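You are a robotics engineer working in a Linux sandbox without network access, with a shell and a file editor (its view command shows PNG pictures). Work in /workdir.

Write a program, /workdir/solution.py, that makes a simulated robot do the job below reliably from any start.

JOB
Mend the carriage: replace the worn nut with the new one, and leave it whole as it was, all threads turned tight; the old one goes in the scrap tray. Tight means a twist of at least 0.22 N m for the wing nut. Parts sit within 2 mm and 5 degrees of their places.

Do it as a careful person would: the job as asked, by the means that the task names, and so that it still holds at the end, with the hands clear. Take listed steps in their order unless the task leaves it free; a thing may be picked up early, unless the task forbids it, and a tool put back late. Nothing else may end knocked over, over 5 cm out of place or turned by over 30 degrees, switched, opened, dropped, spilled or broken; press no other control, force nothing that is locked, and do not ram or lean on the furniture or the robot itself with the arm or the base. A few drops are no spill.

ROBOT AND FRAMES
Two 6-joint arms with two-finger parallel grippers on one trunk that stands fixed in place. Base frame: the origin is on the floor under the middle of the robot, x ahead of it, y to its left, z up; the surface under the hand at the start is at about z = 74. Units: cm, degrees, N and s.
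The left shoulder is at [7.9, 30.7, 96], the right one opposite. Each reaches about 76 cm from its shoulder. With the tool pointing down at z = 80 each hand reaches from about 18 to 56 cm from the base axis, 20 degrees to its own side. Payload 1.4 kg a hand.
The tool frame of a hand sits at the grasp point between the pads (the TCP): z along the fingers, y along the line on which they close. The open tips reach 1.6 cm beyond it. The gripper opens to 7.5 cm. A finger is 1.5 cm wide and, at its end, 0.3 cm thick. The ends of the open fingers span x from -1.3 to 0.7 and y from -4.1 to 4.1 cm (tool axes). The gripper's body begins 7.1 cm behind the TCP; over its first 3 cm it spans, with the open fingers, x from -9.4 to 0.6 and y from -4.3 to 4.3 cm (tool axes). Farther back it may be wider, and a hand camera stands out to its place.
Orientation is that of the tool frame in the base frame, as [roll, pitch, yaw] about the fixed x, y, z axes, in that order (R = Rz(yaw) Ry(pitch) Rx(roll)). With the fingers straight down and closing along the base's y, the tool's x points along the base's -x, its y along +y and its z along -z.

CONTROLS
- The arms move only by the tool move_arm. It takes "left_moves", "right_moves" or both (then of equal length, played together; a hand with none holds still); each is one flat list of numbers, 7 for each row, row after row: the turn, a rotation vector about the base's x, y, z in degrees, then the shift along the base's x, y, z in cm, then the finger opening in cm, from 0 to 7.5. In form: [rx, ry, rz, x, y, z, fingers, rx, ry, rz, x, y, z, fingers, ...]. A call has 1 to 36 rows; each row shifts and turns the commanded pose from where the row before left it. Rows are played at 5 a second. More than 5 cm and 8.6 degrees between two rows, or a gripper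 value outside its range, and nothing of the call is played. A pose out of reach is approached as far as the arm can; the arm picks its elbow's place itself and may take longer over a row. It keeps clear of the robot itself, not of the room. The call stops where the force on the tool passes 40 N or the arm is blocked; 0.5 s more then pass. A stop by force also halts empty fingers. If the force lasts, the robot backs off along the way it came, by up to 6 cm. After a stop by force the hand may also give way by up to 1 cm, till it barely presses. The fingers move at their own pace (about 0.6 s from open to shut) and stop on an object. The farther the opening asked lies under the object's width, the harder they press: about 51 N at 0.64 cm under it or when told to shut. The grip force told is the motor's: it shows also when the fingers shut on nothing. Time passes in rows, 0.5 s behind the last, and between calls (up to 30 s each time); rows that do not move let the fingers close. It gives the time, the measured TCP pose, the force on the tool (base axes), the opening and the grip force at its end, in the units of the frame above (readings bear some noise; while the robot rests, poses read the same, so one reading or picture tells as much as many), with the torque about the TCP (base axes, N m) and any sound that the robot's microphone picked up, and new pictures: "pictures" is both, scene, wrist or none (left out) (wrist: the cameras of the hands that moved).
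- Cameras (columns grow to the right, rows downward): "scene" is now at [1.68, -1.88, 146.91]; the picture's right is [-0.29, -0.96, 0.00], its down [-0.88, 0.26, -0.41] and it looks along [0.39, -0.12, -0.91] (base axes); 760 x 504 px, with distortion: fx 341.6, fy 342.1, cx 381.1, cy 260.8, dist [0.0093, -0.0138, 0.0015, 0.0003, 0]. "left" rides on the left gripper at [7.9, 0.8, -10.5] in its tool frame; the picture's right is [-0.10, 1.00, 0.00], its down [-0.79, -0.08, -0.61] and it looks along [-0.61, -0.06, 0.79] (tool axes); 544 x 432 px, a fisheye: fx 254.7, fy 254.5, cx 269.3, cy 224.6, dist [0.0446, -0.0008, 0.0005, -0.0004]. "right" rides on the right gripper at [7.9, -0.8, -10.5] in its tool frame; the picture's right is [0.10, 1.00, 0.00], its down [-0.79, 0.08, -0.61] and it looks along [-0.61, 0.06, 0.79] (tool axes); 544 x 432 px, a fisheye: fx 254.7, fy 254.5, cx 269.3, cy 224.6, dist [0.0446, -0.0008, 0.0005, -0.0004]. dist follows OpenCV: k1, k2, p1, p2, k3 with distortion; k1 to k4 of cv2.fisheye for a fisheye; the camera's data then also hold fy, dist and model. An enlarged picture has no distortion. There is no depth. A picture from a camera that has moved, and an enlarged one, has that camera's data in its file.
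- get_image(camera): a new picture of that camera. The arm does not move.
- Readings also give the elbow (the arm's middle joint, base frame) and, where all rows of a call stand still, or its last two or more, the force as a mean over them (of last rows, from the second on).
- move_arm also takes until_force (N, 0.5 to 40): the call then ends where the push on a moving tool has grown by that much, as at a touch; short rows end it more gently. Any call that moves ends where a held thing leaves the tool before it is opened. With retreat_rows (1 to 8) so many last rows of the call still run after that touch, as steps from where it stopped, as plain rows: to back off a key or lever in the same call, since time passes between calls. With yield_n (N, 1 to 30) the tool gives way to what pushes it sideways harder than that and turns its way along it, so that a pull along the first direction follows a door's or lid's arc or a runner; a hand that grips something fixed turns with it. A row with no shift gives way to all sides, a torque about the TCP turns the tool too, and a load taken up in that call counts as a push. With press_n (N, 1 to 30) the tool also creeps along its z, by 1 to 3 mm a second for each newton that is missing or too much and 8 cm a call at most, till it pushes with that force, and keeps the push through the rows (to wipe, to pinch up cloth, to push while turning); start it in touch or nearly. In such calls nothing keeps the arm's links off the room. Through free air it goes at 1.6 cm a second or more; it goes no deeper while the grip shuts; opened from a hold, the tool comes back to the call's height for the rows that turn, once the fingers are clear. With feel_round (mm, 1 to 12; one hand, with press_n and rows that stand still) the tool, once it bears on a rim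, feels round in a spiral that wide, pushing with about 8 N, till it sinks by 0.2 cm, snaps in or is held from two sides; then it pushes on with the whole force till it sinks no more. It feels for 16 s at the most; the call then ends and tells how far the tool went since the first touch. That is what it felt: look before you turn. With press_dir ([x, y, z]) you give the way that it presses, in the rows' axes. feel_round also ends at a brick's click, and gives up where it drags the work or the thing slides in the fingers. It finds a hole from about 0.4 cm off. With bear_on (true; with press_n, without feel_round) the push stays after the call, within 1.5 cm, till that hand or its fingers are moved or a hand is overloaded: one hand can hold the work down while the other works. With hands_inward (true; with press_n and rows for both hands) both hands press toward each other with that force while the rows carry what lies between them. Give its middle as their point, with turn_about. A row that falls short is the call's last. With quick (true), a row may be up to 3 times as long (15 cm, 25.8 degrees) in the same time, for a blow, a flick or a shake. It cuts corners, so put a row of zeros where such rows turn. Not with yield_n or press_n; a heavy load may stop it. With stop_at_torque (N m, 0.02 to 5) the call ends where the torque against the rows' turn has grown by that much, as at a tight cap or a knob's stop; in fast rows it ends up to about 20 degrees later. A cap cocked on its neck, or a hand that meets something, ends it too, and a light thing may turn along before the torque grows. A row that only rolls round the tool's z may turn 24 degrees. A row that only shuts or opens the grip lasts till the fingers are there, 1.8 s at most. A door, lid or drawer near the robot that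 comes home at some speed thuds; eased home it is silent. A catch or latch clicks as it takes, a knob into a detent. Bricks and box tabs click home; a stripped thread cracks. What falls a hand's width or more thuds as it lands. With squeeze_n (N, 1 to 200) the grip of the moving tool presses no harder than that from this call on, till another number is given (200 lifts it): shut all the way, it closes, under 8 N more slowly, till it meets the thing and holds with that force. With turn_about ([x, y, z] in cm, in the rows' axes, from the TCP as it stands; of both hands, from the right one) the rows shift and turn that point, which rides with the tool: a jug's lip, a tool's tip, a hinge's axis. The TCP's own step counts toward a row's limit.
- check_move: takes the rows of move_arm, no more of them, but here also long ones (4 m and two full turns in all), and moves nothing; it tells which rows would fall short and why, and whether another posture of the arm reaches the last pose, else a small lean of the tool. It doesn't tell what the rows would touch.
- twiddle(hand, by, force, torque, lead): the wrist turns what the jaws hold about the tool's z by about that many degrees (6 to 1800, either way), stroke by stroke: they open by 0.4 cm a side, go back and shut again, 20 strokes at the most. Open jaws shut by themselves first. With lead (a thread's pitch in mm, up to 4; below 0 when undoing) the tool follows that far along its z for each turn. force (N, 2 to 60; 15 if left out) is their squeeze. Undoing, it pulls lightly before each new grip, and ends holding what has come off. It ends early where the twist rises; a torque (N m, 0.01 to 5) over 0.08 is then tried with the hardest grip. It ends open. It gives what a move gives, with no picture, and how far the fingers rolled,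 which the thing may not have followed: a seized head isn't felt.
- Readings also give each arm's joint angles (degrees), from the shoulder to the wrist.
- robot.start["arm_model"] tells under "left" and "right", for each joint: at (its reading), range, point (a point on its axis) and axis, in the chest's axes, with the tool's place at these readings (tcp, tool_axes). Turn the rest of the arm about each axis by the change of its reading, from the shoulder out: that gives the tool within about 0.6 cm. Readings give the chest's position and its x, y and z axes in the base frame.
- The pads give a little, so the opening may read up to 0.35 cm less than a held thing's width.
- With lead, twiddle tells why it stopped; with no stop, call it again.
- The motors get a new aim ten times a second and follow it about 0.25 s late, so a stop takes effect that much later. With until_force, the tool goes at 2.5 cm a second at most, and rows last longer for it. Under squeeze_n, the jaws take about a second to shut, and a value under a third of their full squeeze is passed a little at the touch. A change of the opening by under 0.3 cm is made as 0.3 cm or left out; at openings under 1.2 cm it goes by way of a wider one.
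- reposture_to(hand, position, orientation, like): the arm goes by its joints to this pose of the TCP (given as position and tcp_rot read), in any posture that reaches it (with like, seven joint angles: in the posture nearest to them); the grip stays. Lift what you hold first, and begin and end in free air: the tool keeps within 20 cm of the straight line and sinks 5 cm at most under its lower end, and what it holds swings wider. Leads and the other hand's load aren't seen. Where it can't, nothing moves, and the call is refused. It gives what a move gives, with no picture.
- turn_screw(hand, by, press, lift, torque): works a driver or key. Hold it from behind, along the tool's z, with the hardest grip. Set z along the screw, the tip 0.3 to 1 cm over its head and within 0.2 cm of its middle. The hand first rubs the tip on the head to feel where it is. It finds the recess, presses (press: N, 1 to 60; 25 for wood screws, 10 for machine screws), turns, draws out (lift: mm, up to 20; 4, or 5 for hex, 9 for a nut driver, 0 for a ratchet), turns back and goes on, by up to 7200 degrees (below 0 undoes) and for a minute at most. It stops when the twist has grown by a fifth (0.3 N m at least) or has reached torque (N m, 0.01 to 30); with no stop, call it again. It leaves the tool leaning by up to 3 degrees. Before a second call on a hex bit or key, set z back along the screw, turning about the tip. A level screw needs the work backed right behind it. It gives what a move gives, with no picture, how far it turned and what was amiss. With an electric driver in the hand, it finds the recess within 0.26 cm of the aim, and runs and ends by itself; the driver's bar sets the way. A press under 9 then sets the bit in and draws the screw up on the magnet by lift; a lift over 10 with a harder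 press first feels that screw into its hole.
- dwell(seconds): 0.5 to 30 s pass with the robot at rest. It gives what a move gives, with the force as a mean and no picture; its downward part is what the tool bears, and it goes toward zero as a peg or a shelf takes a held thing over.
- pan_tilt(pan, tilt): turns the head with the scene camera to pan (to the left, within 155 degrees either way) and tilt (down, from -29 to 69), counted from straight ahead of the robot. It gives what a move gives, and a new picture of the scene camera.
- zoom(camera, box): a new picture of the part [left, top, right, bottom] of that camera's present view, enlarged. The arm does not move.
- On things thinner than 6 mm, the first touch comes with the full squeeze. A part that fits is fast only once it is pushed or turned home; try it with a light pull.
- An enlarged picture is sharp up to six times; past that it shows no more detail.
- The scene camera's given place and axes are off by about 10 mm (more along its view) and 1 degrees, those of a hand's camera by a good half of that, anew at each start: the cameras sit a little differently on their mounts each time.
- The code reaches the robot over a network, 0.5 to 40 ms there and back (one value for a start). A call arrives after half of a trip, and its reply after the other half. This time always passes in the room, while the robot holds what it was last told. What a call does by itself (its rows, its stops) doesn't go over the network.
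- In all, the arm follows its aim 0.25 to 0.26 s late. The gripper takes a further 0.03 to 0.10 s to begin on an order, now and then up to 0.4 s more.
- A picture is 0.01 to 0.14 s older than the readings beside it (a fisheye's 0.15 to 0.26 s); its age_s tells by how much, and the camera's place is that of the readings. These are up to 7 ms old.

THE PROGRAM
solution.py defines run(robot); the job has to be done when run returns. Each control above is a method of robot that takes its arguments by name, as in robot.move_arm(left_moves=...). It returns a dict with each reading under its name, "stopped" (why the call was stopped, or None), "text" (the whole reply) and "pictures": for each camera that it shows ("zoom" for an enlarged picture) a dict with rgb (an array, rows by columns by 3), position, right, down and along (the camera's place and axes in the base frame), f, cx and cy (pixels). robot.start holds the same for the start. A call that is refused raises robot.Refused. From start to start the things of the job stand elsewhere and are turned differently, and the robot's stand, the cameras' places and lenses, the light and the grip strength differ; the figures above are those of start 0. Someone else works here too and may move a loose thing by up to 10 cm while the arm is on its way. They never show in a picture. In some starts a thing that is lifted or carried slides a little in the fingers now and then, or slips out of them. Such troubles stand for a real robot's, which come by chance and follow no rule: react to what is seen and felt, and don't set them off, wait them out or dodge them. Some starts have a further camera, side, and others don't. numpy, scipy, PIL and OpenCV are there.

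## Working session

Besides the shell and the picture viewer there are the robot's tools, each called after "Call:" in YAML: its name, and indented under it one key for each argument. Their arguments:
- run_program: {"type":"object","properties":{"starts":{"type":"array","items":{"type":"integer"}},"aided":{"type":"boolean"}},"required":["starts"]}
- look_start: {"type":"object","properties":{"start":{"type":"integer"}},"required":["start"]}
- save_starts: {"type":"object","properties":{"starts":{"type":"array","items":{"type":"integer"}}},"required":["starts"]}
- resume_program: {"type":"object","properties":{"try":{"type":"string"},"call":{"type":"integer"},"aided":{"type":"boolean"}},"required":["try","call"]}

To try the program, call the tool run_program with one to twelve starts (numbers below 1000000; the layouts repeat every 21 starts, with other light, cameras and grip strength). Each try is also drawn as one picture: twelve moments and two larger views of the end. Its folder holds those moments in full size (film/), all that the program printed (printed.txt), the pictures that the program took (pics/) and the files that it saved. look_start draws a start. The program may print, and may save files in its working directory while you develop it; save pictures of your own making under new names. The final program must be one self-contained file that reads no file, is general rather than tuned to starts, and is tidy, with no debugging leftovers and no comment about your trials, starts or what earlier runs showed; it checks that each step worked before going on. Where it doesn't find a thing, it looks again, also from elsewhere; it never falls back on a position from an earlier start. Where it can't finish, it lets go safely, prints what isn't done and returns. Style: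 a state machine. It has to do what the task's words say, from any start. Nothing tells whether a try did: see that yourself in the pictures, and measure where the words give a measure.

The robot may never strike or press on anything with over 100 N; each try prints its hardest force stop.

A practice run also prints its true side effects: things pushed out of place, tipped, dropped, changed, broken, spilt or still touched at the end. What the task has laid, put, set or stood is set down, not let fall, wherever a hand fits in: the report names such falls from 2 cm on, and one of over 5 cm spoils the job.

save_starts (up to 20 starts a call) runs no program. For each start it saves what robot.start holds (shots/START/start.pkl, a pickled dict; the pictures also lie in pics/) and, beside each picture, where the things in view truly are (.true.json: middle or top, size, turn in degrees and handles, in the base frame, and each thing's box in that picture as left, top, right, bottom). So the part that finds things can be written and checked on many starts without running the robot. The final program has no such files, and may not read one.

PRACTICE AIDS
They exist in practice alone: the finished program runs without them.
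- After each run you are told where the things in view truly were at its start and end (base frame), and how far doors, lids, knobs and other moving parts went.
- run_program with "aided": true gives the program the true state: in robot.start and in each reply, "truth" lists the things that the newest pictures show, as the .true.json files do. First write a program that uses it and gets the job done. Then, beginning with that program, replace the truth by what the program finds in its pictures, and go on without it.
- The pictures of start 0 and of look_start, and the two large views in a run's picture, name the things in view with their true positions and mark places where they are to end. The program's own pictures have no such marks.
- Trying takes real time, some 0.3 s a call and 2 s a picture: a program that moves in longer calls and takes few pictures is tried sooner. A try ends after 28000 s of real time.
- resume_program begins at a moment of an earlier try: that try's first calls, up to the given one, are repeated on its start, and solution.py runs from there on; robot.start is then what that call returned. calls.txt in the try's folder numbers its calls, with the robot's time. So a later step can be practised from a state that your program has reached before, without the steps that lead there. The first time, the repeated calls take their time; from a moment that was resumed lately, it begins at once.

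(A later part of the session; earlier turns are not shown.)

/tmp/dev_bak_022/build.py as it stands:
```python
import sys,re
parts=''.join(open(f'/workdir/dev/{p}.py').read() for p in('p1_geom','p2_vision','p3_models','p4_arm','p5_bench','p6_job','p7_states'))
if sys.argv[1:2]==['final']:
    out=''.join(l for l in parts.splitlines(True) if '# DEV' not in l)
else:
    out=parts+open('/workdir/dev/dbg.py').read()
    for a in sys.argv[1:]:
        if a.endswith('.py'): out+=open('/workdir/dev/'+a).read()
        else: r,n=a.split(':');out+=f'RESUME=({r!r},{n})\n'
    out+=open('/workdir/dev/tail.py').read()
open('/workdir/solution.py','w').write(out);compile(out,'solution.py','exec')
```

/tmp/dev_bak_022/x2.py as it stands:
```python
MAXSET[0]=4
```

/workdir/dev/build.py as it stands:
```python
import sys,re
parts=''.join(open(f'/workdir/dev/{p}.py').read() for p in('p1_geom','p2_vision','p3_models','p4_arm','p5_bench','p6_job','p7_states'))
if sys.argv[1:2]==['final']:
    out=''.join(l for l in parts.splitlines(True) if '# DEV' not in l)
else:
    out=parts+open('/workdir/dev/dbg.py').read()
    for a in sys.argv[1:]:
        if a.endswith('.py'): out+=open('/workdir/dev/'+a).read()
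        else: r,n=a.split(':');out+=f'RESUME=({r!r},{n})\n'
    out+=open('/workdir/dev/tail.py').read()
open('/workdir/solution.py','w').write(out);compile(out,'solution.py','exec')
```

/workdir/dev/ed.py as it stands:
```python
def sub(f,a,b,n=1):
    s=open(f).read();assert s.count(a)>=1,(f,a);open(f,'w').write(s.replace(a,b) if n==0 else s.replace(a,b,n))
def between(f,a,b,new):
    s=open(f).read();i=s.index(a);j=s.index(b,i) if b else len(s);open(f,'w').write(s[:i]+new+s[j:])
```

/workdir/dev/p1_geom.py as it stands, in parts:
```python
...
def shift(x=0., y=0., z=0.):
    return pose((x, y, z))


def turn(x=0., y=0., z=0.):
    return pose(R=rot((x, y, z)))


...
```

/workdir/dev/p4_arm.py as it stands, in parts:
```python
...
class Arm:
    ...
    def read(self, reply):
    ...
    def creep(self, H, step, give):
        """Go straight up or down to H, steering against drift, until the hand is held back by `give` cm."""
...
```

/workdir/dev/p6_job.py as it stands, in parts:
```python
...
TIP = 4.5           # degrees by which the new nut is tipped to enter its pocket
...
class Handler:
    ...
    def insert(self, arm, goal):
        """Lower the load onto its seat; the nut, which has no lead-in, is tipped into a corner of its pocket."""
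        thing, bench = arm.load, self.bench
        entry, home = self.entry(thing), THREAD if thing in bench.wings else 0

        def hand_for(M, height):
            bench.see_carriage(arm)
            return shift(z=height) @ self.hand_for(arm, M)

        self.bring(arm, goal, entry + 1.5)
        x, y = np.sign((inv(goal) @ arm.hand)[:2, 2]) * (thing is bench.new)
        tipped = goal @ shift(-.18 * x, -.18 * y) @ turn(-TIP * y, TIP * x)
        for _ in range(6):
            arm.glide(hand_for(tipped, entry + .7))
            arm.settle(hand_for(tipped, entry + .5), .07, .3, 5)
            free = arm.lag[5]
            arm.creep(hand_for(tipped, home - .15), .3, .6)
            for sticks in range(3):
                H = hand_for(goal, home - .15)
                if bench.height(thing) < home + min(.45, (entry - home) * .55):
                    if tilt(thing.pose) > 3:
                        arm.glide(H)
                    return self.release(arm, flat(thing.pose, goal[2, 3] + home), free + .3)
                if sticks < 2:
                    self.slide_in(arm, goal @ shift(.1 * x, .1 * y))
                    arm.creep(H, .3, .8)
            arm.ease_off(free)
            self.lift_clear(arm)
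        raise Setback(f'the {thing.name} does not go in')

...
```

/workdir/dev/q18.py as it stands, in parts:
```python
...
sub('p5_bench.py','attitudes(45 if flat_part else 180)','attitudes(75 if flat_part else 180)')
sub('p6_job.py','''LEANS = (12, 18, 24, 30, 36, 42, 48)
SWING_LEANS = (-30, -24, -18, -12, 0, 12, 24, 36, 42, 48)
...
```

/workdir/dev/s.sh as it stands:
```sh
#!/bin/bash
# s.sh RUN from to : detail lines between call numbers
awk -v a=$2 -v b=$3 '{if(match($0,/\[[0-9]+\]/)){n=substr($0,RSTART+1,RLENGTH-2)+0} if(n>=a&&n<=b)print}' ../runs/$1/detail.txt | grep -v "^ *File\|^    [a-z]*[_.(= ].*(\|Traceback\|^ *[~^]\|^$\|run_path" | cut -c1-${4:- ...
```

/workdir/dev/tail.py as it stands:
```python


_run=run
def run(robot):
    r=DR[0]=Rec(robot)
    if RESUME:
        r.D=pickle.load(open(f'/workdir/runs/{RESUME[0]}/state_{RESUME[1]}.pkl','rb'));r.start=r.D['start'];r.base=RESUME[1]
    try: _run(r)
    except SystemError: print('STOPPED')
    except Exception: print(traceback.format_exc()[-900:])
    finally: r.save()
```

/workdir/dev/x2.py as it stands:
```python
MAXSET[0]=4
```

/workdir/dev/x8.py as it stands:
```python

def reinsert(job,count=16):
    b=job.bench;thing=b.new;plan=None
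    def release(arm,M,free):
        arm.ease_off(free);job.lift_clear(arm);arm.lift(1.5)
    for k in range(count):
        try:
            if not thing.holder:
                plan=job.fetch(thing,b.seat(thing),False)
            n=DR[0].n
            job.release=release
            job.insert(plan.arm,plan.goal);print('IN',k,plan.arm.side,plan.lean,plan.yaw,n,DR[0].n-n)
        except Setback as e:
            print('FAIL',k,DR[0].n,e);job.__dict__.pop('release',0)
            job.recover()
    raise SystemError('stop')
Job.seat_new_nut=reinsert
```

```bash
cd /workdir/dev; ./s.sh 052_start215 18 1332 220 | grep "l new nut\|^IN" | awk '{print}' | sed 's/held, slid \[[^]]*\]//' | awk '/^IN/ || / (3\.[0-9]+|4\.0[0-9]?|4\. +) ?\] h/' | cut -c1-120 | head -120
```

```text
  [47] l new nut 59 0.84 [0.06 0.1  3.92] h176.4 t6.2  [([48.4, 1.8, 79.8], -87.0, 7)]
  [56] l new nut 60 0.87 [0.08 0.05 3.91] h180.0 t5.3  [([48.4, 1.8, 79.8], -87.0, 6)]
  [66] l new nut 62 0.87 [0.08 0.04 3.88] h-175.9 t4.4  [([48.4, 1.9, 79.8], -87.0, 5)]
  [75] l new nut 60 0.85 [0.44 0.67 4.08] h-177.6 t6.7  [([48.7, 2.4, 80.0], -89.0, 7)]
  [95] l new nut 62 0.89 [0.1  0.07 3.55] h176.6 t5.9  [([48.4, 1.9, 79.4], -91.0, 6)]
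IN 0 left 30 -45.0 18 85
  [127] l new nut 61 0.88 [0.26 0.09 4.02] h-179.9 t6.6  [([48.5, 1.8, 79.9], -87.0, 7)]
  [144] l new nut 59 0.86 [0.25 0.05 3.92] h-179.7 t7.4  [([48.4, 1.8, 79.8], -88.0, 8)]
  [161] l new nut 62 0.90 [0.22 0.02 3.83] h-176.9 t7.7  [([48.4, 1.9, 79.7], -88.0, 8)]
  [188] l new nut 64 0.93 [0.09 0.18 3.56] h-179.9 t6.4  [([48.4, 1.9, 79.4], -91.0, 7)]
IN 1 left 30 -45.0 103 93
  [223] l new nut 62 0.89 [0.11 0.07 3.56] h178.1 t6.4  [([48.4, 1.8, 79.4], -90.0, 7)]
IN 2 left 30 -45.0 196 35
  [258] l new nut 61 0.86 [0.08 0.06 3.75] h179.2 t5.8  [([48.4, 1.8, 79.6], -92.0, 6)]
  [269] l new nut 62 0.90 [0.06 0.06 3.47] h178.8 t4.4  [([48.4, 1.9, 79.4], -91.0, 5)]
IN 3 left 30 -45.0 231 46
  [304] l new nut 61 0.88 [0.22 0.05 4.02] h-179.8 t6.6  [([48.5, 1.8, 79.9], -88.0, 7)]
  [320] l new nut 63 0.91 [0.2  0.05 3.94] h177.8 t6.9  [([48.4, 1.8, 79.8], -87.0, 7)]
  [337] l new nut 58 0.84 [0.22 0.04 3.89] h-179.4 t6.7  [([48.4, 1.9, 79.8], -87.0, 7)]
  [365] l new nut 59 0.86 [0.07 0.07 3.56] h-179.6 t6.0  [([48.4, 1.8, 79.4], -90.0, 7)]
IN 4 left 30 -45.0 277 96
  [401] l new nut 64 0.85 [0.11 0.06 3.69] h-176.3 t6.4  [([48.4, 1.8, 79.6], -88.0, 7)]
  [412] l new nut 67 0.91 [0.09 0.06 3.5 ] h-178.3 t5.3  [([48.4, 1.9, 79.4], -88.0, 6)]
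IN 5 left 30 -45.0 373 48
  [448] l new nut 60 0.81 [0.1  0.11 3.75] h177.0 t6.2  [([48.4, 1.9, 79.6], -92.0, 7)]
  [461] l new nut 67 0.91 [0.1  0.05 3.49] h179.3 t5.0  [([48.4, 1.9, 79.4], -91.0, 5)]
IN 6 left 30 -45.0 421 49
  [498] l new nut 66 0.87 [0.12 0.13 3.77] h179.4 t6.3  [([48.4, 1.9, 79.6], -92.0, 7)]
  [510] l new nut 69 0.93 [0.08 0.07 3.48] h178.7 t4.5  [([48.4, 1.9, 79.4], -92.0, 5)]
IN 7 left 30 -45.0 470 48
  [542] l new nut 62 0.82 [0.23 0.04 4.  ] h-179.2 t6.6  [([48.5, 1.8, 79.9], -87.0, 7)]
  [559] l new nut 67 0.88 [0.22 0.04 3.93] h-179.6 t6.6  [([48.4, 1.9, 79.8], -87.0, 7)]
  [575] l new nut 65 0.87 [0.23 0.03 3.87] h-178.9 t6.8  [([48.4, 1.9, 79.8], -87.0, 7)]
  [600] l new nut 65 0.86 [0.12 0.08 3.74] h-179.8 t6.3  [([48.4, 1.8, 79.6], -92.0, 7)]
  [611] l new nut 70 0.95 [0.09 0.03 3.47] h179.0 t4.5  [([48.4, 1.9, 79.4], -92.0, 5)]
IN 8 left 30 -45.0 518 101
  [643] l new nut 61 0.80 [0.3  0.08 4.03] h-179.3 t6.6  [([48.6, 1.8, 79.9], -87.0, 7)]
  [660] l new nut 67 0.88 [0.2  0.04 3.92] h-179.3 t7.5  [([48.4, 1.8, 79.8], -87.0, 8)]
  [677] l new nut 66 0.87 [0.19 0.04 3.87] h-178.9 t7.7  [([48.4, 1.9, 79.7], -87.0, 8)]
  [703] l new nut 67 0.91 [0.11 0.12 3.55] h-178.4 t6.2  [([48.4, 1.9, 79.4], -89.0, 7)]
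IN 9 left 30 -45.0 619 92
  [736] l new nut 60 0.81 [0.09 0.14 3.93] h-178.2 t6.4  [([48.4, 1.9, 79.8], -87.0, 7)]
  [747] l new nut 64 0.84 [0.11 0.1  3.93] h-174.4 t6.0  [([48.4, 1.9, 79.8], -87.0, 6)]
  [760] l new nut 69 0.93 [0.08 0.03 3.43] h-177.9 t3.6  [([48.4, 1.9, 79.3], -88.0, 4)]
IN 10 left 30 -45.0 711 58
  [792] l new nut 63 0.84 [0.3  0.08 4.02] h-179.7 t6.6  [([48.6, 1.8, 79.9], -87.0, 7)]
  [808] l new nut 65 0.86 [0.16 0.06 3.94] h-179.6 t7.9  [([48.4, 1.8, 79.8], -87.0, 8)]
  [825] l new nut 64 0.85 [0.11 0.04 3.82] h-178.9 t7.5  [([48.3, 1.8, 79.7], -87.0, 8)]
  [850] l new nut 63 0.84 [0.11 0.17 3.69] h178.7 t6.1  [([48.4, 1.9, 79.6], -92.0, 6)]
  [865] l new nut 65 0.88 [0.1  0.1  3.53] h178.6 t5.5  [([48.4, 1.9, 79.4], -91.0, 6)]
IN 11 left 30 -45.0 769 105
  [898] l new nut 67 0.84 [0.29 0.03 4.01] h-178.7 t6.3  [([48.5, 1.8, 79.9], -87.0, 7)]
  [915] l new nut 65 0.82 [0.1  0.04 3.85] h-178.6 t7.0  [([48.3, 1.9, 79.7], -87.0, 7)]
  [928] l new nut 73 0.90 [0.09 0.02 3.49] h-177.5 t5.4  [([48.4, 1.9, 79.4], -88.0, 6)]
IN 12 left 30 -45.0 874 62
  [962] l new nut 67 0.84 [0.28 0.07 4.01] h-179.6 t6.7  [([48.5, 1.8, 79.9], -88.0, 7)]
  [978] l new nut 67 0.85 [0.27 0.03 3.93] h-179.1 t7.1  [([48.5, 1.8, 79.8], -88.0, 7)]
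  [994] l new nut 68 0.85 [0.27 0.01 3.86] h-179.8 t8.0  [([48.4, 1.9, 79.7], -88.0, 8)]
  [1020] l new nut 67 0.84 [0.23 0.05 4.01] h178.0 t6.4  [([48.5, 1.8, 79.9], -89.0, 7)]
  [1037] l new nut 67 0.84 [0.22 0.03 3.94] h180.0 t6.7  [([48.4, 1.8, 79.8], -88.0, 7)]
  [1053] l new nut 68 0.85 [0.22 0.02 3.88] h-179.8 t7.1  [([48.4, 1.9, 79.8], -88.0, 7)]
  [1089] l new nut 74 0.93 [0.09 0.08 3.51] h-178.5 t5.3  [([48.4, 1.9, 79.4], -89.0, 6)]
IN 13 left 30 -45.0 936 161
  [1121] l new nut 64 0.80 [0.28 0.03 4.03] h-179.9 t6.5  [([48.5, 1.8, 79.9], -88.0, 7)]
  [1138] l new nut 64 0.80 [0.2  0.03 3.93] h179.6 t7.6  [([48.4, 1.8, 79.8], -88.0, 8)]
  [1155] l new nut 68 0.86 [0.19 0.02 3.86] h-179.5 t7.5  [([48.4, 1.9, 79.7], -88.0, 8)]
  [1180] l new nut 67 0.84 [0.25 0.1  4.04] h179.0 t6.4  [([48.5, 1.9, 79.9], -89.0, 7)]
  [1198] l new nut 72 0.90 [0.09 0.04 3.53] h-177.9 t6.0  [([48.4, 1.9, 79.4], -88.0, 6)]
IN 14 left 30 -45.0 1097 109
  [1230] l new nut 70 0.86 [0.3  0.1  4.04] h176.9 t6.5  [([48.6, 1.9, 79.9], -91.0, 7)]
  [1247] l new nut 69 0.86 [0.27 0.01 3.95] h179.6 t6.9  [([48.5, 1.8, 79.8], -90.0, 7)]
  [1263] l new nut 70 0.88 [ 0.27 -0.01  3.86] h179.9 t7.8  [([48.5, 1.9, 79.7], -90.0, 8)]
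  [1286] l new nut 66 0.84 [0.25 0.2  4.03] h179.2 t6.5  [([48.5, 2.0, 79.9], -89.0, 7)]
  [1303] l new nut 67 0.84 [0.21 0.03 3.93] h179.2 t7.3  [([48.4, 1.8, 79.8], -89.0, 8)]
  [1322] l new nut 72 0.90 [0.1  0.   3.53] h-178.1 t6.8  [([48.3, 1.9, 79.4], -89.0, 7)]
IN 15 left 30 -45.0 1206 126
```

```bash
cd /workdir/dev; python3 - <<'E'
exec(open('ed.py').read())
sub('p6_job.py',"""        tipped = goal @ shift(-.18 * x, -.18 * y) @ turn(-TIP * y, TIP * x)
        for _ in range(6):
""","""        for short in (.14, .07, .2, .02, .14, .07):
            tipped = goal @ shift(-short * x, -short * y) @ turn(-TIP * y, TIP * x)
""")
sub('p6_job.py',"""                    arm.creep(H, .3, .8)
""","""                    arm.creep(H, .3, .7)
""")
E
sed -n '/def slide_in/,/def set_aside/p' p6_job.py; python3 build.py x8.py 043_start215:413; echo ok
```

```text
    def slide_in(self, arm, target):
        """Slide the load towards the target until it sinks; the push stays light, or friction would hold it."""
        level = arm.hand[2, 3]
        for _ in range(10):
            across = np.clip(.5 * (target - arm.load.pose)[:2, 3], -.25, .25)
            arm.nudge(*[np.r_[0, 0, 0, across, min(-.02, level - arm.hand[2, 3])] / 3] * 3)
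            if arm.hand[2, 3] < level - .25 or norm(across) < .08:
                return

    def insert(self, arm, goal):
        """Lower the load onto its seat; the nut, which has no lead-in, is tipped into a corner of its pocket."""
        thing, bench = arm.load, self.bench
        entry, home = self.entry(thing), THREAD if thing in bench.wings else 0

        def hand_for(M, height):
            bench.see_carriage(arm)
            return shift(z=height) @ self.hand_for(arm, M)

        self.bring(arm, goal, entry + 1.5)
        x, y = np.sign((inv(goal) @ arm.hand)[:2, 2]) * (thing is bench.new)
        for short in (.14, .07, .2, .02, .14, .07):
            tipped = goal @ shift(-short * x, -short * y) @ turn(-TIP * y, TIP * x)
            arm.glide(hand_for(tipped, entry + .7))
            arm.settle(hand_for(tipped, entry + .5), .07, .3, 5)
            free = arm.lag[5]
            arm.creep(hand_for(tipped, home - .15), .3, .6)
            for sticks in range(3):
                H = hand_for(goal, home - .15)
                if bench.height(thing) < home + min(.45, (entry - home) * .55):
                    if tilt(thing.pose) > 3:
                        arm.glide(H)
                    return self.release(arm, flat(thing.pose, goal[2, 3] + home), free + .3)
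                if sticks < 2:
                    self.slide_in(arm, goal @ shift(.1 * x, .1 * y))
                    arm.creep(H, .3, .7)
            arm.ease_off(free)
            self.lift_clear(arm)
        raise Setback(f'the {thing.name} does not go in')

    def set_aside(self, arm):
ok
```

Call:
resume_program:
  try: "043_start215"
  call: 413
  aided: true

```text
start 215: the program ran to its end; ended at 1529 s after 962 calls; force stops 0; side effects: carriage nut is still touched; picture: runs/053_start215/film.png
truly, at the start (base frame, cm): new nut middle [51.8, 33.1, 76.0], turned -32.0 degrees; keeper plate middle [48.5, 2.0, 78.4], turned -90.0 degrees; wing nut middle [48.5, 8.4, 79.9], turned -90.0 degrees; wing nut middle [48.5, -4.4, 79.9], turned -90.0 degrees; worn nut middle [48.5, 2.0, 79.2], turned -90.0 degrees; scrap tray top [51.0, -34.0, 74.4], turned -93.0 degrees; scrap tray middle [51.0, -34.0, 75.4], turned -93.0 degrees
truly, at the end (base frame, cm): new nut middle [48.5, 1.8, 82.0], turned -89.0 degrees; keeper plate middle [37.6, 7.0, 74.4], turned -90.0 degrees; wing nut middle [48.2, 18.8, 75.1], turned -15.0 degrees; wing nut middle [37.6, -5.1, 75.1], turned -138.0 degrees; worn nut middle [51.4, -34.2, 76.4], turned -122.0 degrees; scrap tray top [51.0, -34.0, 74.4], turned -93.0 degrees; leaflet middle [73.9, 14.0, 87.3], turned -73.0 degrees; scrap tray middle [51.0, -34.0, 75.4], turned -93.0 degrees
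IN 0 left 30 -45.0 16 48
IN 1 left 30 -45.0 64 97
IN 2 left 30 -45.0 161 36
IN 3 left 30 -45.0 197 99
IN 4 left 30 -45.0 296 97
IN 5 left 30 -45.0 393 47
IN 6 left 30 -45.0 440 45
IN 7 left 30 -45.0 485 46
IN 8 left 30 -45.0 531 37
IN 9 left 30 -45.0 568 37
IN 10 left 30 -45.0 605 91
IN 11 left 30 -45.0 696 93
IN 12 left 30 -45.0 789 46
IN 13 left 30 -45.0 835 45
IN 14 left 30 -45.0 880 46
IN 15 left 30 -45.0 926 36
STOPPED
```

```bash
cd /workdir/dev; mkdir -p bak/053 && cp p*.py bak/053/; python3 build.py x2.py
```

```text
(no output)
```

Call:
run_program:
  starts: [315,317,319,320,321,324,326,328,330,332,333,334]
  aided: true

```text
start 315: the program ran to its end; ended at 1395 s after 956 calls; force stops 0; side effects: none; picture: runs/054_start315/film.png
truly, at the start (base frame, cm): new nut middle [62.6, -0.2, 76.0], turned -75.0 degrees; keeper plate middle [48.5, -8.0, 78.4], turned -90.0 degrees; wing nut middle [48.5, -1.6, 79.9], turned -90.0 degrees; wing nut middle [48.5, -14.4, 79.9], turned -90.0 degrees; worn nut middle [48.5, -8.0, 79.2], turned -90.0 degrees; scrap tray top [51.0, -44.0, 74.4], turned -93.0 degrees; scrap tray middle [51.0, -44.0, 75.4], turned -93.0 degrees
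truly, at the end (base frame, cm): new nut middle [48.5, -7.9, 79.2], turned -89.0 degrees; keeper plate middle [48.5, -7.9, 78.4], turned -90.0 degrees; wing nut middle [48.5, -1.6, 79.9], turned -178.0 degrees; wing nut middle [48.5, -14.4, 79.9], turned 163.0 degrees; worn nut middle [51.3, -44.1, 76.4], turned -130.0 degrees; scrap tray top [51.0, -44.0, 74.4], turned -93.0 degrees; scrap tray middle [51.0, -44.0, 75.4], turned -93.0 degrees

start 317: the program ran to its end; ended at 1371 s after 939 calls; force stops 0; side effects: none; picture: runs/054_start317/film.png
truly, at the start (base frame, cm): new nut middle [63.4, 18.3, 76.0], turned -161.0 degrees; keeper plate middle [48.5, -3.0, 78.4], turned -90.0 degrees; wing nut middle [48.5, 3.4, 79.9], turned -90.0 degrees; wing nut middle [48.5, -9.4, 79.9], turned -90.0 degrees; worn nut middle [48.5, -3.0, 79.2], turned -90.0 degrees; scrap tray top [51.0, -39.0, 74.4], turned -93.0 degrees; scrap tray middle [51.0, -39.0, 75.4], turned -93.0 degrees
truly, at the end (base frame, cm): new nut middle [48.5, -3.1, 79.2], turned -90.0 degrees; keeper plate middle [48.5, -3.0, 78.4], turned -90.0 degrees; wing nut middle [48.5, 3.4, 79.9], turned -46.0 degrees; wing nut middle [48.5, -9.4, 79.9], turned 162.0 degrees; worn nut middle [51.2, -39.3, 76.4], turned -137.0 degrees; scrap tray top [51.0, -39.0, 74.4], turned -93.0 degrees; scrap tray middle [51.0, -39.0, 75.4], turned -93.0 degrees

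start 319: the program ran to its end; ended at 1407 s after 955 calls; force stops 0; side effects: none; picture: runs/054_start319/film.png
truly, at the start (base frame, cm): new nut middle [34.4, 23.9, 76.0], turned -9.0 degrees; keeper plate middle [48.5, 12.0, 78.4], turned -90.0 degrees; wing nut middle [48.5, 18.4, 79.9], turned -90.0 degrees; wing nut middle [48.5, 5.6, 79.9], turned -90.0 degrees; worn nut middle [48.5, 12.0, 79.2], turned -90.0 degrees; scrap tray top [51.0, -24.0, 74.4], turned -93.0 degrees; scrap tray middle [51.0, -24.0, 75.4], turned -93.0 degrees; leaflet middle [70.8, 26.0, 87.3], turned -89.0 degrees
truly, at the end (base frame, cm): new nut middle [48.5, 12.0, 79.2], turned -90.0 degrees; keeper plate middle [48.4, 12.0, 78.4], turned -90.0 degrees; wing nut middle [48.5, 18.4, 79.9], turned -46.0 degrees; wing nut middle [48.5, 5.6, 79.9], turned -61.0 degrees; worn nut middle [52.2, -24.0, 76.4], turned -131.0 degrees; scrap tray top [51.0, -24.0, 74.4], turned -93.0 degrees; scrap tray middle [51.0, -24.0, 75.4], turned -93.0 degrees; leaflet middle [70.8, 26.0, 87.3], turned -89.0 degrees

start 320: the program ran to its end; ended at 1363 s after 939 calls; force stops 0; side effects: none; picture: runs/054_start320/film.png
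truly, at the start (base frame, cm): new nut middle [51.8, 33.1, 76.0], turned -32.0 degrees; keeper plate middle [48.5, 2.0, 78.4], turned -90.0 degrees; wing nut middle [48.5, 8.4, 79.9], turned -90.0 degrees; wing nut middle [48.5, -4.4, 79.9], turned -90.0 degrees; worn nut middle [48.5, 2.0, 79.2], turned -90.0 degrees; scrap tray top [51.0, -34.0, 74.4], turned -93.0 degrees; scrap tray middle [51.0, -34.0, 75.4], turned -93.0 degrees
truly, at the end (base frame, cm): new nut middle [48.5, 2.0, 79.2], turned -90.0 degrees; keeper plate middle [48.6, 2.0, 78.4], turned -90.0 degrees; wing nut middle [48.5, 8.4, 79.9], turned -52.0 degrees; wing nut middle [48.5, -4.4, 79.9], turned 161.0 degrees; worn nut middle [51.4, -34.0, 76.4], turned -117.0 degrees; scrap tray top [51.0, -34.0, 74.4], turned -93.0 degrees; scrap tray middle [51.0, -34.0, 75.4], turned -93.0 degrees

start 321: the program ran to its end; ended at 1307 s after 911 calls; force stops 0; side effects: none; picture: runs/054_start321/film.png
truly, at the start (base frame, cm): new nut middle [61.5, 14.6, 76.0], turned -122.0 degrees; keeper plate middle [48.5, 12.0, 78.4], turned -90.0 degrees; wing nut middle [48.5, 18.4, 79.9], turned -90.0 degrees; wing nut middle [48.5, 5.6, 79.9], turned -90.0 degrees; worn nut middle [48.5, 12.0, 79.2], turned -90.0 degrees; scrap tray top [51.0, -24.0, 74.4], turned -93.0 degrees; scrap tray middle [51.0, -24.0, 75.4], turned -93.0 degrees
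truly, at the end (base frame, cm): new nut middle [48.5, 11.9, 79.2], turned -91.0 degrees; keeper plate middle [48.5, 11.9, 78.4], turned -90.0 degrees; wing nut middle [48.5, 18.4, 79.9], turned -36.0 degrees; wing nut middle [48.5, 5.6, 79.9], turned -53.0 degrees; worn nut middle [51.9, -24.0, 76.4], turned -114.0 degrees; scrap tray top [51.0, -24.0, 74.4], turned -93.0 degrees; scrap tray middle [51.0, -24.0, 75.4], turned -93.0 degrees

start 324: the program ran to its end; ended at 1449 s after 992 calls; force stops 0; side effects: none; picture: runs/054_start324/film.png
truly, at the start (base frame, cm): new nut middle [40.8, 19.5, 76.0], turned 40.0 degrees; keeper plate middle [53.5, 17.0, 78.4], turned -90.0 degrees; wing nut middle [53.5, 23.4, 79.9], turned -90.0 degrees; wing nut middle [53.5, 10.6, 79.9], turned -90.0 degrees; worn nut middle [53.5, 17.0, 79.2], turned -90.0 degrees; scrap tray top [56.0, -19.0, 74.4], turned -93.0 degrees; scrap tray middle [56.0, -19.0, 75.4], turned -93.0 degrees
truly, at the end (base frame, cm): new nut middle [53.5, 17.0, 79.2], turned 90.0 degrees; keeper plate middle [53.5, 16.9, 78.4], turned -90.0 degrees; wing nut middle [53.5, 23.4, 79.9], turned -38.0 degrees; wing nut middle [53.5, 10.6, 79.9], turned -59.0 degrees; worn nut middle [56.2, -18.9, 76.4], turned -142.0 degrees; scrap tray top [56.0, -19.0, 74.4], turned -93.0 degrees; scrap tray middle [56.0, -19.0, 75.4], turned -93.0 degrees
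scrap_worn_nut: the worn nut is not where it was
  at call 419

start 326: the program ran to its end; ended at 1547 s after 1103 calls; force stops 0; side effects: none; picture: runs/054_start326/film.png
truly, at the start (base frame, cm): new nut middle [34.2, 20.6, 76.0], turned 153.0 degrees; keeper plate middle [53.5, 17.0, 78.4], turned -90.0 degrees; wing nut middle [53.5, 23.4, 79.9], turned -90.0 degrees; wing nut middle [53.5, 10.6, 79.9], turned -90.0 degrees; worn nut middle [53.5, 17.0, 79.2], turned -90.0 degrees; scrap tray top [56.0, -19.0, 74.4], turned -93.0 degrees; scrap tray middle [56.0, -19.0, 75.4], turned -93.0 degrees
truly, at the end (base frame, cm): new nut middle [53.5, 17.1, 79.2], turned 90.0 degrees; keeper plate middle [53.4, 17.1, 78.4], turned -90.0 degrees; wing nut middle [53.5, 23.4, 79.9], turned -41.0 degrees; wing nut middle [53.5, 10.6, 79.9], turned -56.0 degrees; worn nut middle [56.6, -19.0, 76.4], turned -154.0 degrees; scrap tray top [56.0, -19.0, 74.4], turned -93.0 degrees; scrap tray middle [56.0, -19.0, 75.4], turned -93.0 degrees

start 328: the program ran to its end; ended at 1430 s after 985 calls; force stops 0; side effects: none; picture: runs/054_start328/film.png
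truly, at the start (base frame, cm): new nut middle [58.5, 35.0, 76.0], turned -6.0 degrees; keeper plate middle [48.5, 2.0, 78.4], turned -90.0 degrees; wing nut middle [48.5, 8.4, 79.9], turned -90.0 degrees; wing nut middle [48.5, -4.4, 79.9], turned -90.0 degrees; worn nut middle [48.5, 2.0, 79.2], turned -90.0 degrees; scrap tray top [51.0, -34.0, 74.4], turned -93.0 degrees; scrap tray middle [51.0, -34.0, 75.4], turned -93.0 degrees
truly, at the end (base frame, cm): new nut middle [48.5, 2.0, 79.2], turned -90.0 degrees; keeper plate middle [48.5, 2.0, 78.4], turned -90.0 degrees; wing nut middle [48.5, 8.4, 79.9], turned -39.0 degrees; wing nut middle [48.5, -4.4, 79.9], turned 168.0 degrees; worn nut middle [51.6, -34.2, 76.4], turned -135.0 degrees; scrap tray top [51.0, -34.0, 74.4], turned -93.0 degrees; scrap tray middle [51.0, -34.0, 75.4], turned -93.0 degrees

start 330: the program ran to its end; ended at 3600 s after 2502 calls; force stops 0; side effects: none; picture: runs/054_start330/film.png
truly, at the start (base frame, cm): new nut middle [39.9, 21.7, 76.0], turned 148.0 degrees; keeper plate middle [53.5, 7.0, 78.4], turned -90.0 degrees; wing nut middle [53.5, 13.4, 79.9], turned -90.0 degrees; wing nut middle [53.5, 0.6, 79.9], turned -90.0 degrees; worn nut middle [53.5, 7.0, 79.2], turned -90.0 degrees; scrap tray top [56.0, -29.0, 74.4], turned -93.0 degrees; scrap tray middle [56.0, -29.0, 75.4], turned -93.0 degrees
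truly, at the end (base frame, cm): new nut middle [53.5, 7.0, 79.2], turned 93.0 degrees; keeper plate middle [53.4, 7.0, 78.4], turned -90.0 degrees; wing nut middle [53.5, 13.4, 79.9], turned -45.0 degrees; wing nut middle [53.5, 0.6, 79.9], turned 1.0 degrees; worn nut middle [56.9, -29.0, 76.4], turned -127.0 degrees; scrap tray top [56.0, -29.0, 74.4], turned -93.0 degrees; scrap tray middle [56.0, -29.0, 75.4], turned -93.0 degrees
put_on_wing_nuts: a wing nut did not run down its stud
  at call 1749
put_on_wing_nuts: the right hand is held off its way
  at call 2236
put_on_wing_nuts: the wing nut is not where it was
  at call 2268

start 332: the program ran to its end; ended at 1720 s after 1225 calls; force stops 0; side effects: none; picture: runs/054_start332/film.png
truly, at the start (base frame, cm): new nut middle [53.1, 32.8, 76.0], turned 135.0 degrees; keeper plate middle [53.5, 12.0, 78.4], turned -90.0 degrees; wing nut middle [53.5, 18.4, 79.9], turned -90.0 degrees; wing nut middle [53.5, 5.6, 79.9], turned -90.0 degrees; worn nut middle [53.5, 12.0, 79.2], turned -90.0 degrees; scrap tray top [56.0, -24.0, 74.4], turned -93.0 degrees; scrap tray middle [56.0, -24.0, 75.4], turned -93.0 degrees; leaflet middle [74.1, 12.6, 87.3], turned -78.0 degrees
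truly, at the end (base frame, cm): new nut middle [53.5, 12.0, 79.2], turned 90.0 degrees; keeper plate middle [53.5, 12.0, 78.4], turned -90.0 degrees; wing nut middle [53.5, 18.4, 79.9], turned -47.0 degrees; wing nut middle [53.5, 5.6, 79.9], turned -67.0 degrees; worn nut middle [56.4, -24.2, 76.4], turned -136.0 degrees; scrap tray top [56.0, -24.0, 74.4], turned -93.0 degrees; scrap tray middle [56.0, -24.0, 75.4], turned -93.0 degrees

start 333: the program ran to its end; ended at 1406 s after 963 calls; force stops 0; side effects: none; picture: runs/054_start333/film.png
truly, at the start (base frame, cm): new nut middle [60.4, 13.3, 76.0], turned 80.0 degrees; keeper plate middle [48.5, 12.0, 78.4], turned -90.0 degrees; wing nut middle [48.5, 18.4, 79.9], turned -90.0 degrees; worn nut middle [48.5, 12.0, 79.2], turned -90.0 degrees; scrap tray top [51.0, -24.0, 74.4], turned -93.0 degrees; scrap tray middle [51.0, -24.0, 75.4], turned -93.0 degrees
truly, at the end (base frame, cm): new nut middle [48.5, 12.0, 79.2], turned 90.0 degrees; keeper plate middle [48.5, 12.0, 78.4], turned -90.0 degrees; wing nut middle [48.5, 18.4, 79.9], turned -47.0 degrees; wing nut middle [48.5, 5.6, 79.9], turned -63.0 degrees; worn nut middle [52.0, -24.0, 76.4], turned -127.0 degrees; scrap tray top [51.0, -24.0, 74.4], turned -93.0 degrees; scrap tray middle [51.0, -24.0, 75.4], turned -93.0 degrees

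start 334: the program ran to its end; ended at 1475 s after 960 calls; force stops 0; side effects: none; picture: runs/054_start334/film.png
truly, at the start (base frame, cm): new nut middle [61.3, 17.4, 76.0], turned 74.0 degrees; keeper plate middle [48.5, -3.0, 78.4], turned -90.0 degrees; wing nut middle [48.5, 3.4, 79.9], turned -90.0 degrees; wing nut middle [48.5, -9.4, 79.9], turned -90.0 degrees; worn nut middle [48.5, -3.0, 79.2], turned -90.0 degrees; scrap tray top [51.0, -39.0, 74.4], turned -93.0 degrees; scrap tray middle [51.0, -39.0, 75.4], turned -93.0 degrees
truly, at the end (base frame, cm): new nut middle [48.5, -3.1, 79.2], turned 89.0 degrees; keeper plate middle [48.6, -3.0, 78.4], turned -90.0 degrees; wing nut middle [48.5, 3.4, 79.9], turned -47.0 degrees; wing nut middle [48.5, -9.4, 79.9], turned 160.0 degrees; worn nut middle [51.5, -39.2, 76.4], turned -133.0 degrees; scrap tray top [51.0, -39.0, 74.4], turned -93.0 degrees; scrap tray middle [51.0, -39.0, 75.4], turned -93.0 degrees
put_on_plate: the keeper plate is not where it was
  at call 490
```

```bash
cd /workdir/dev; grep -n "STATE\|WINDOW\|PLAN\|put_on_wing\|TB" ../runs/054_start330/detail.txt | cut -c1-150
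```

```text
1:STATE find_carriage call 0 t 0.0 cpu 0
4:STATE calibrate_arms call 7 t 5.3 cpu 2
9:STATE survey_table call 26 t 25.4 cpu 4
14:STATE take_off_wing_nuts call 50 t 48.7 cpu 7
15:WINDOW right 30 -15.0 82.5
81:WINDOW left 18 -112.5 67.5
125:STATE take_off_plate call 444 t 750.8 cpu 29
136:STATE scrap_worn_nut call 484 t 794.6 cpu 31
137:PLAN worn nut (6.36, 'right', 30, 38, '[ 54.64 -29.64  74.4 ] h-40.5 t0.0')
148:STATE seat_new_nut call 523 t 841.6 cpu 33
149:PLAN new nut (5.36, 'left', 24, 30, '[53.64  6.8  77.2 ] h-3.0 t0.0')
162:STATE put_on_plate call 571 t 891.6 cpu 36
163:PLAN keeper plate (5.72, 'left', 18, -93, '[53.64  6.8  78.  ] h-3.0 t0.0')
179:STATE put_on_wing_nuts call 643 t 963.8 cpu 39
180:PLAN wing nut (5.0, 'right', 24, 41, '[53.31  0.41 79.5 ] h127.5 t0.0')
193:STATE put_on_wing_nuts call 692 t 1018.1 cpu 42
194:WINDOW right 30 -15.0 82.5
531:put_on_wing_nuts: a wing nut did not run down its stud
532:  TB put_on_wing_nuts < run
541:STATE put_on_wing_nuts call 1766 t 2521.1 cpu 105
542:PLAN wing nut (4.98, 'right', 24, 44, '[53.31  0.41 79.5 ] h127.5 t0.0')
560:STATE put_on_wing_nuts call 1812 t 2565.9 cpu 109
561:WINDOW right 30 -15.0 82.5
723:put_on_wing_nuts: the right hand is held off its way
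724:  TB settle < grip < do_up < put_on_wing_nuts < run
726:STATE put_on_wing_nuts call 2238 t 3197.9 cpu 135
727:STATE put_on_wing_nuts call 2238 t 3197.9 cpu 135
728:WINDOW right 36 -15.0 97.5
736:PLAN wing nut (3.01, 'left', 12, -9, '[53.97 13.19 79.5 ] h-105.0 t0.0')
740:put_on_wing_nuts: the wing nut is not where it was
741:  TB look < pick < fetch < put_on_wing_nuts < run
752:STATE put_on_wing_nuts call 2282 t 3241.6 cpu 161
753:PLAN wing nut (3.99, 'left', 18, -1, '[53.97 13.19 79.5 ] h-105.0 t0.0')
765:STATE put_on_wing_nuts call 2333 t 3314.7 cpu 164
766:WINDOW left 18 -112.5 67.5
817:STATE check_scrap_tray call 2494 t 3589.0 cpu 172
821:STATE clear_hands call 2501 t 3597.3 cpu 172
```

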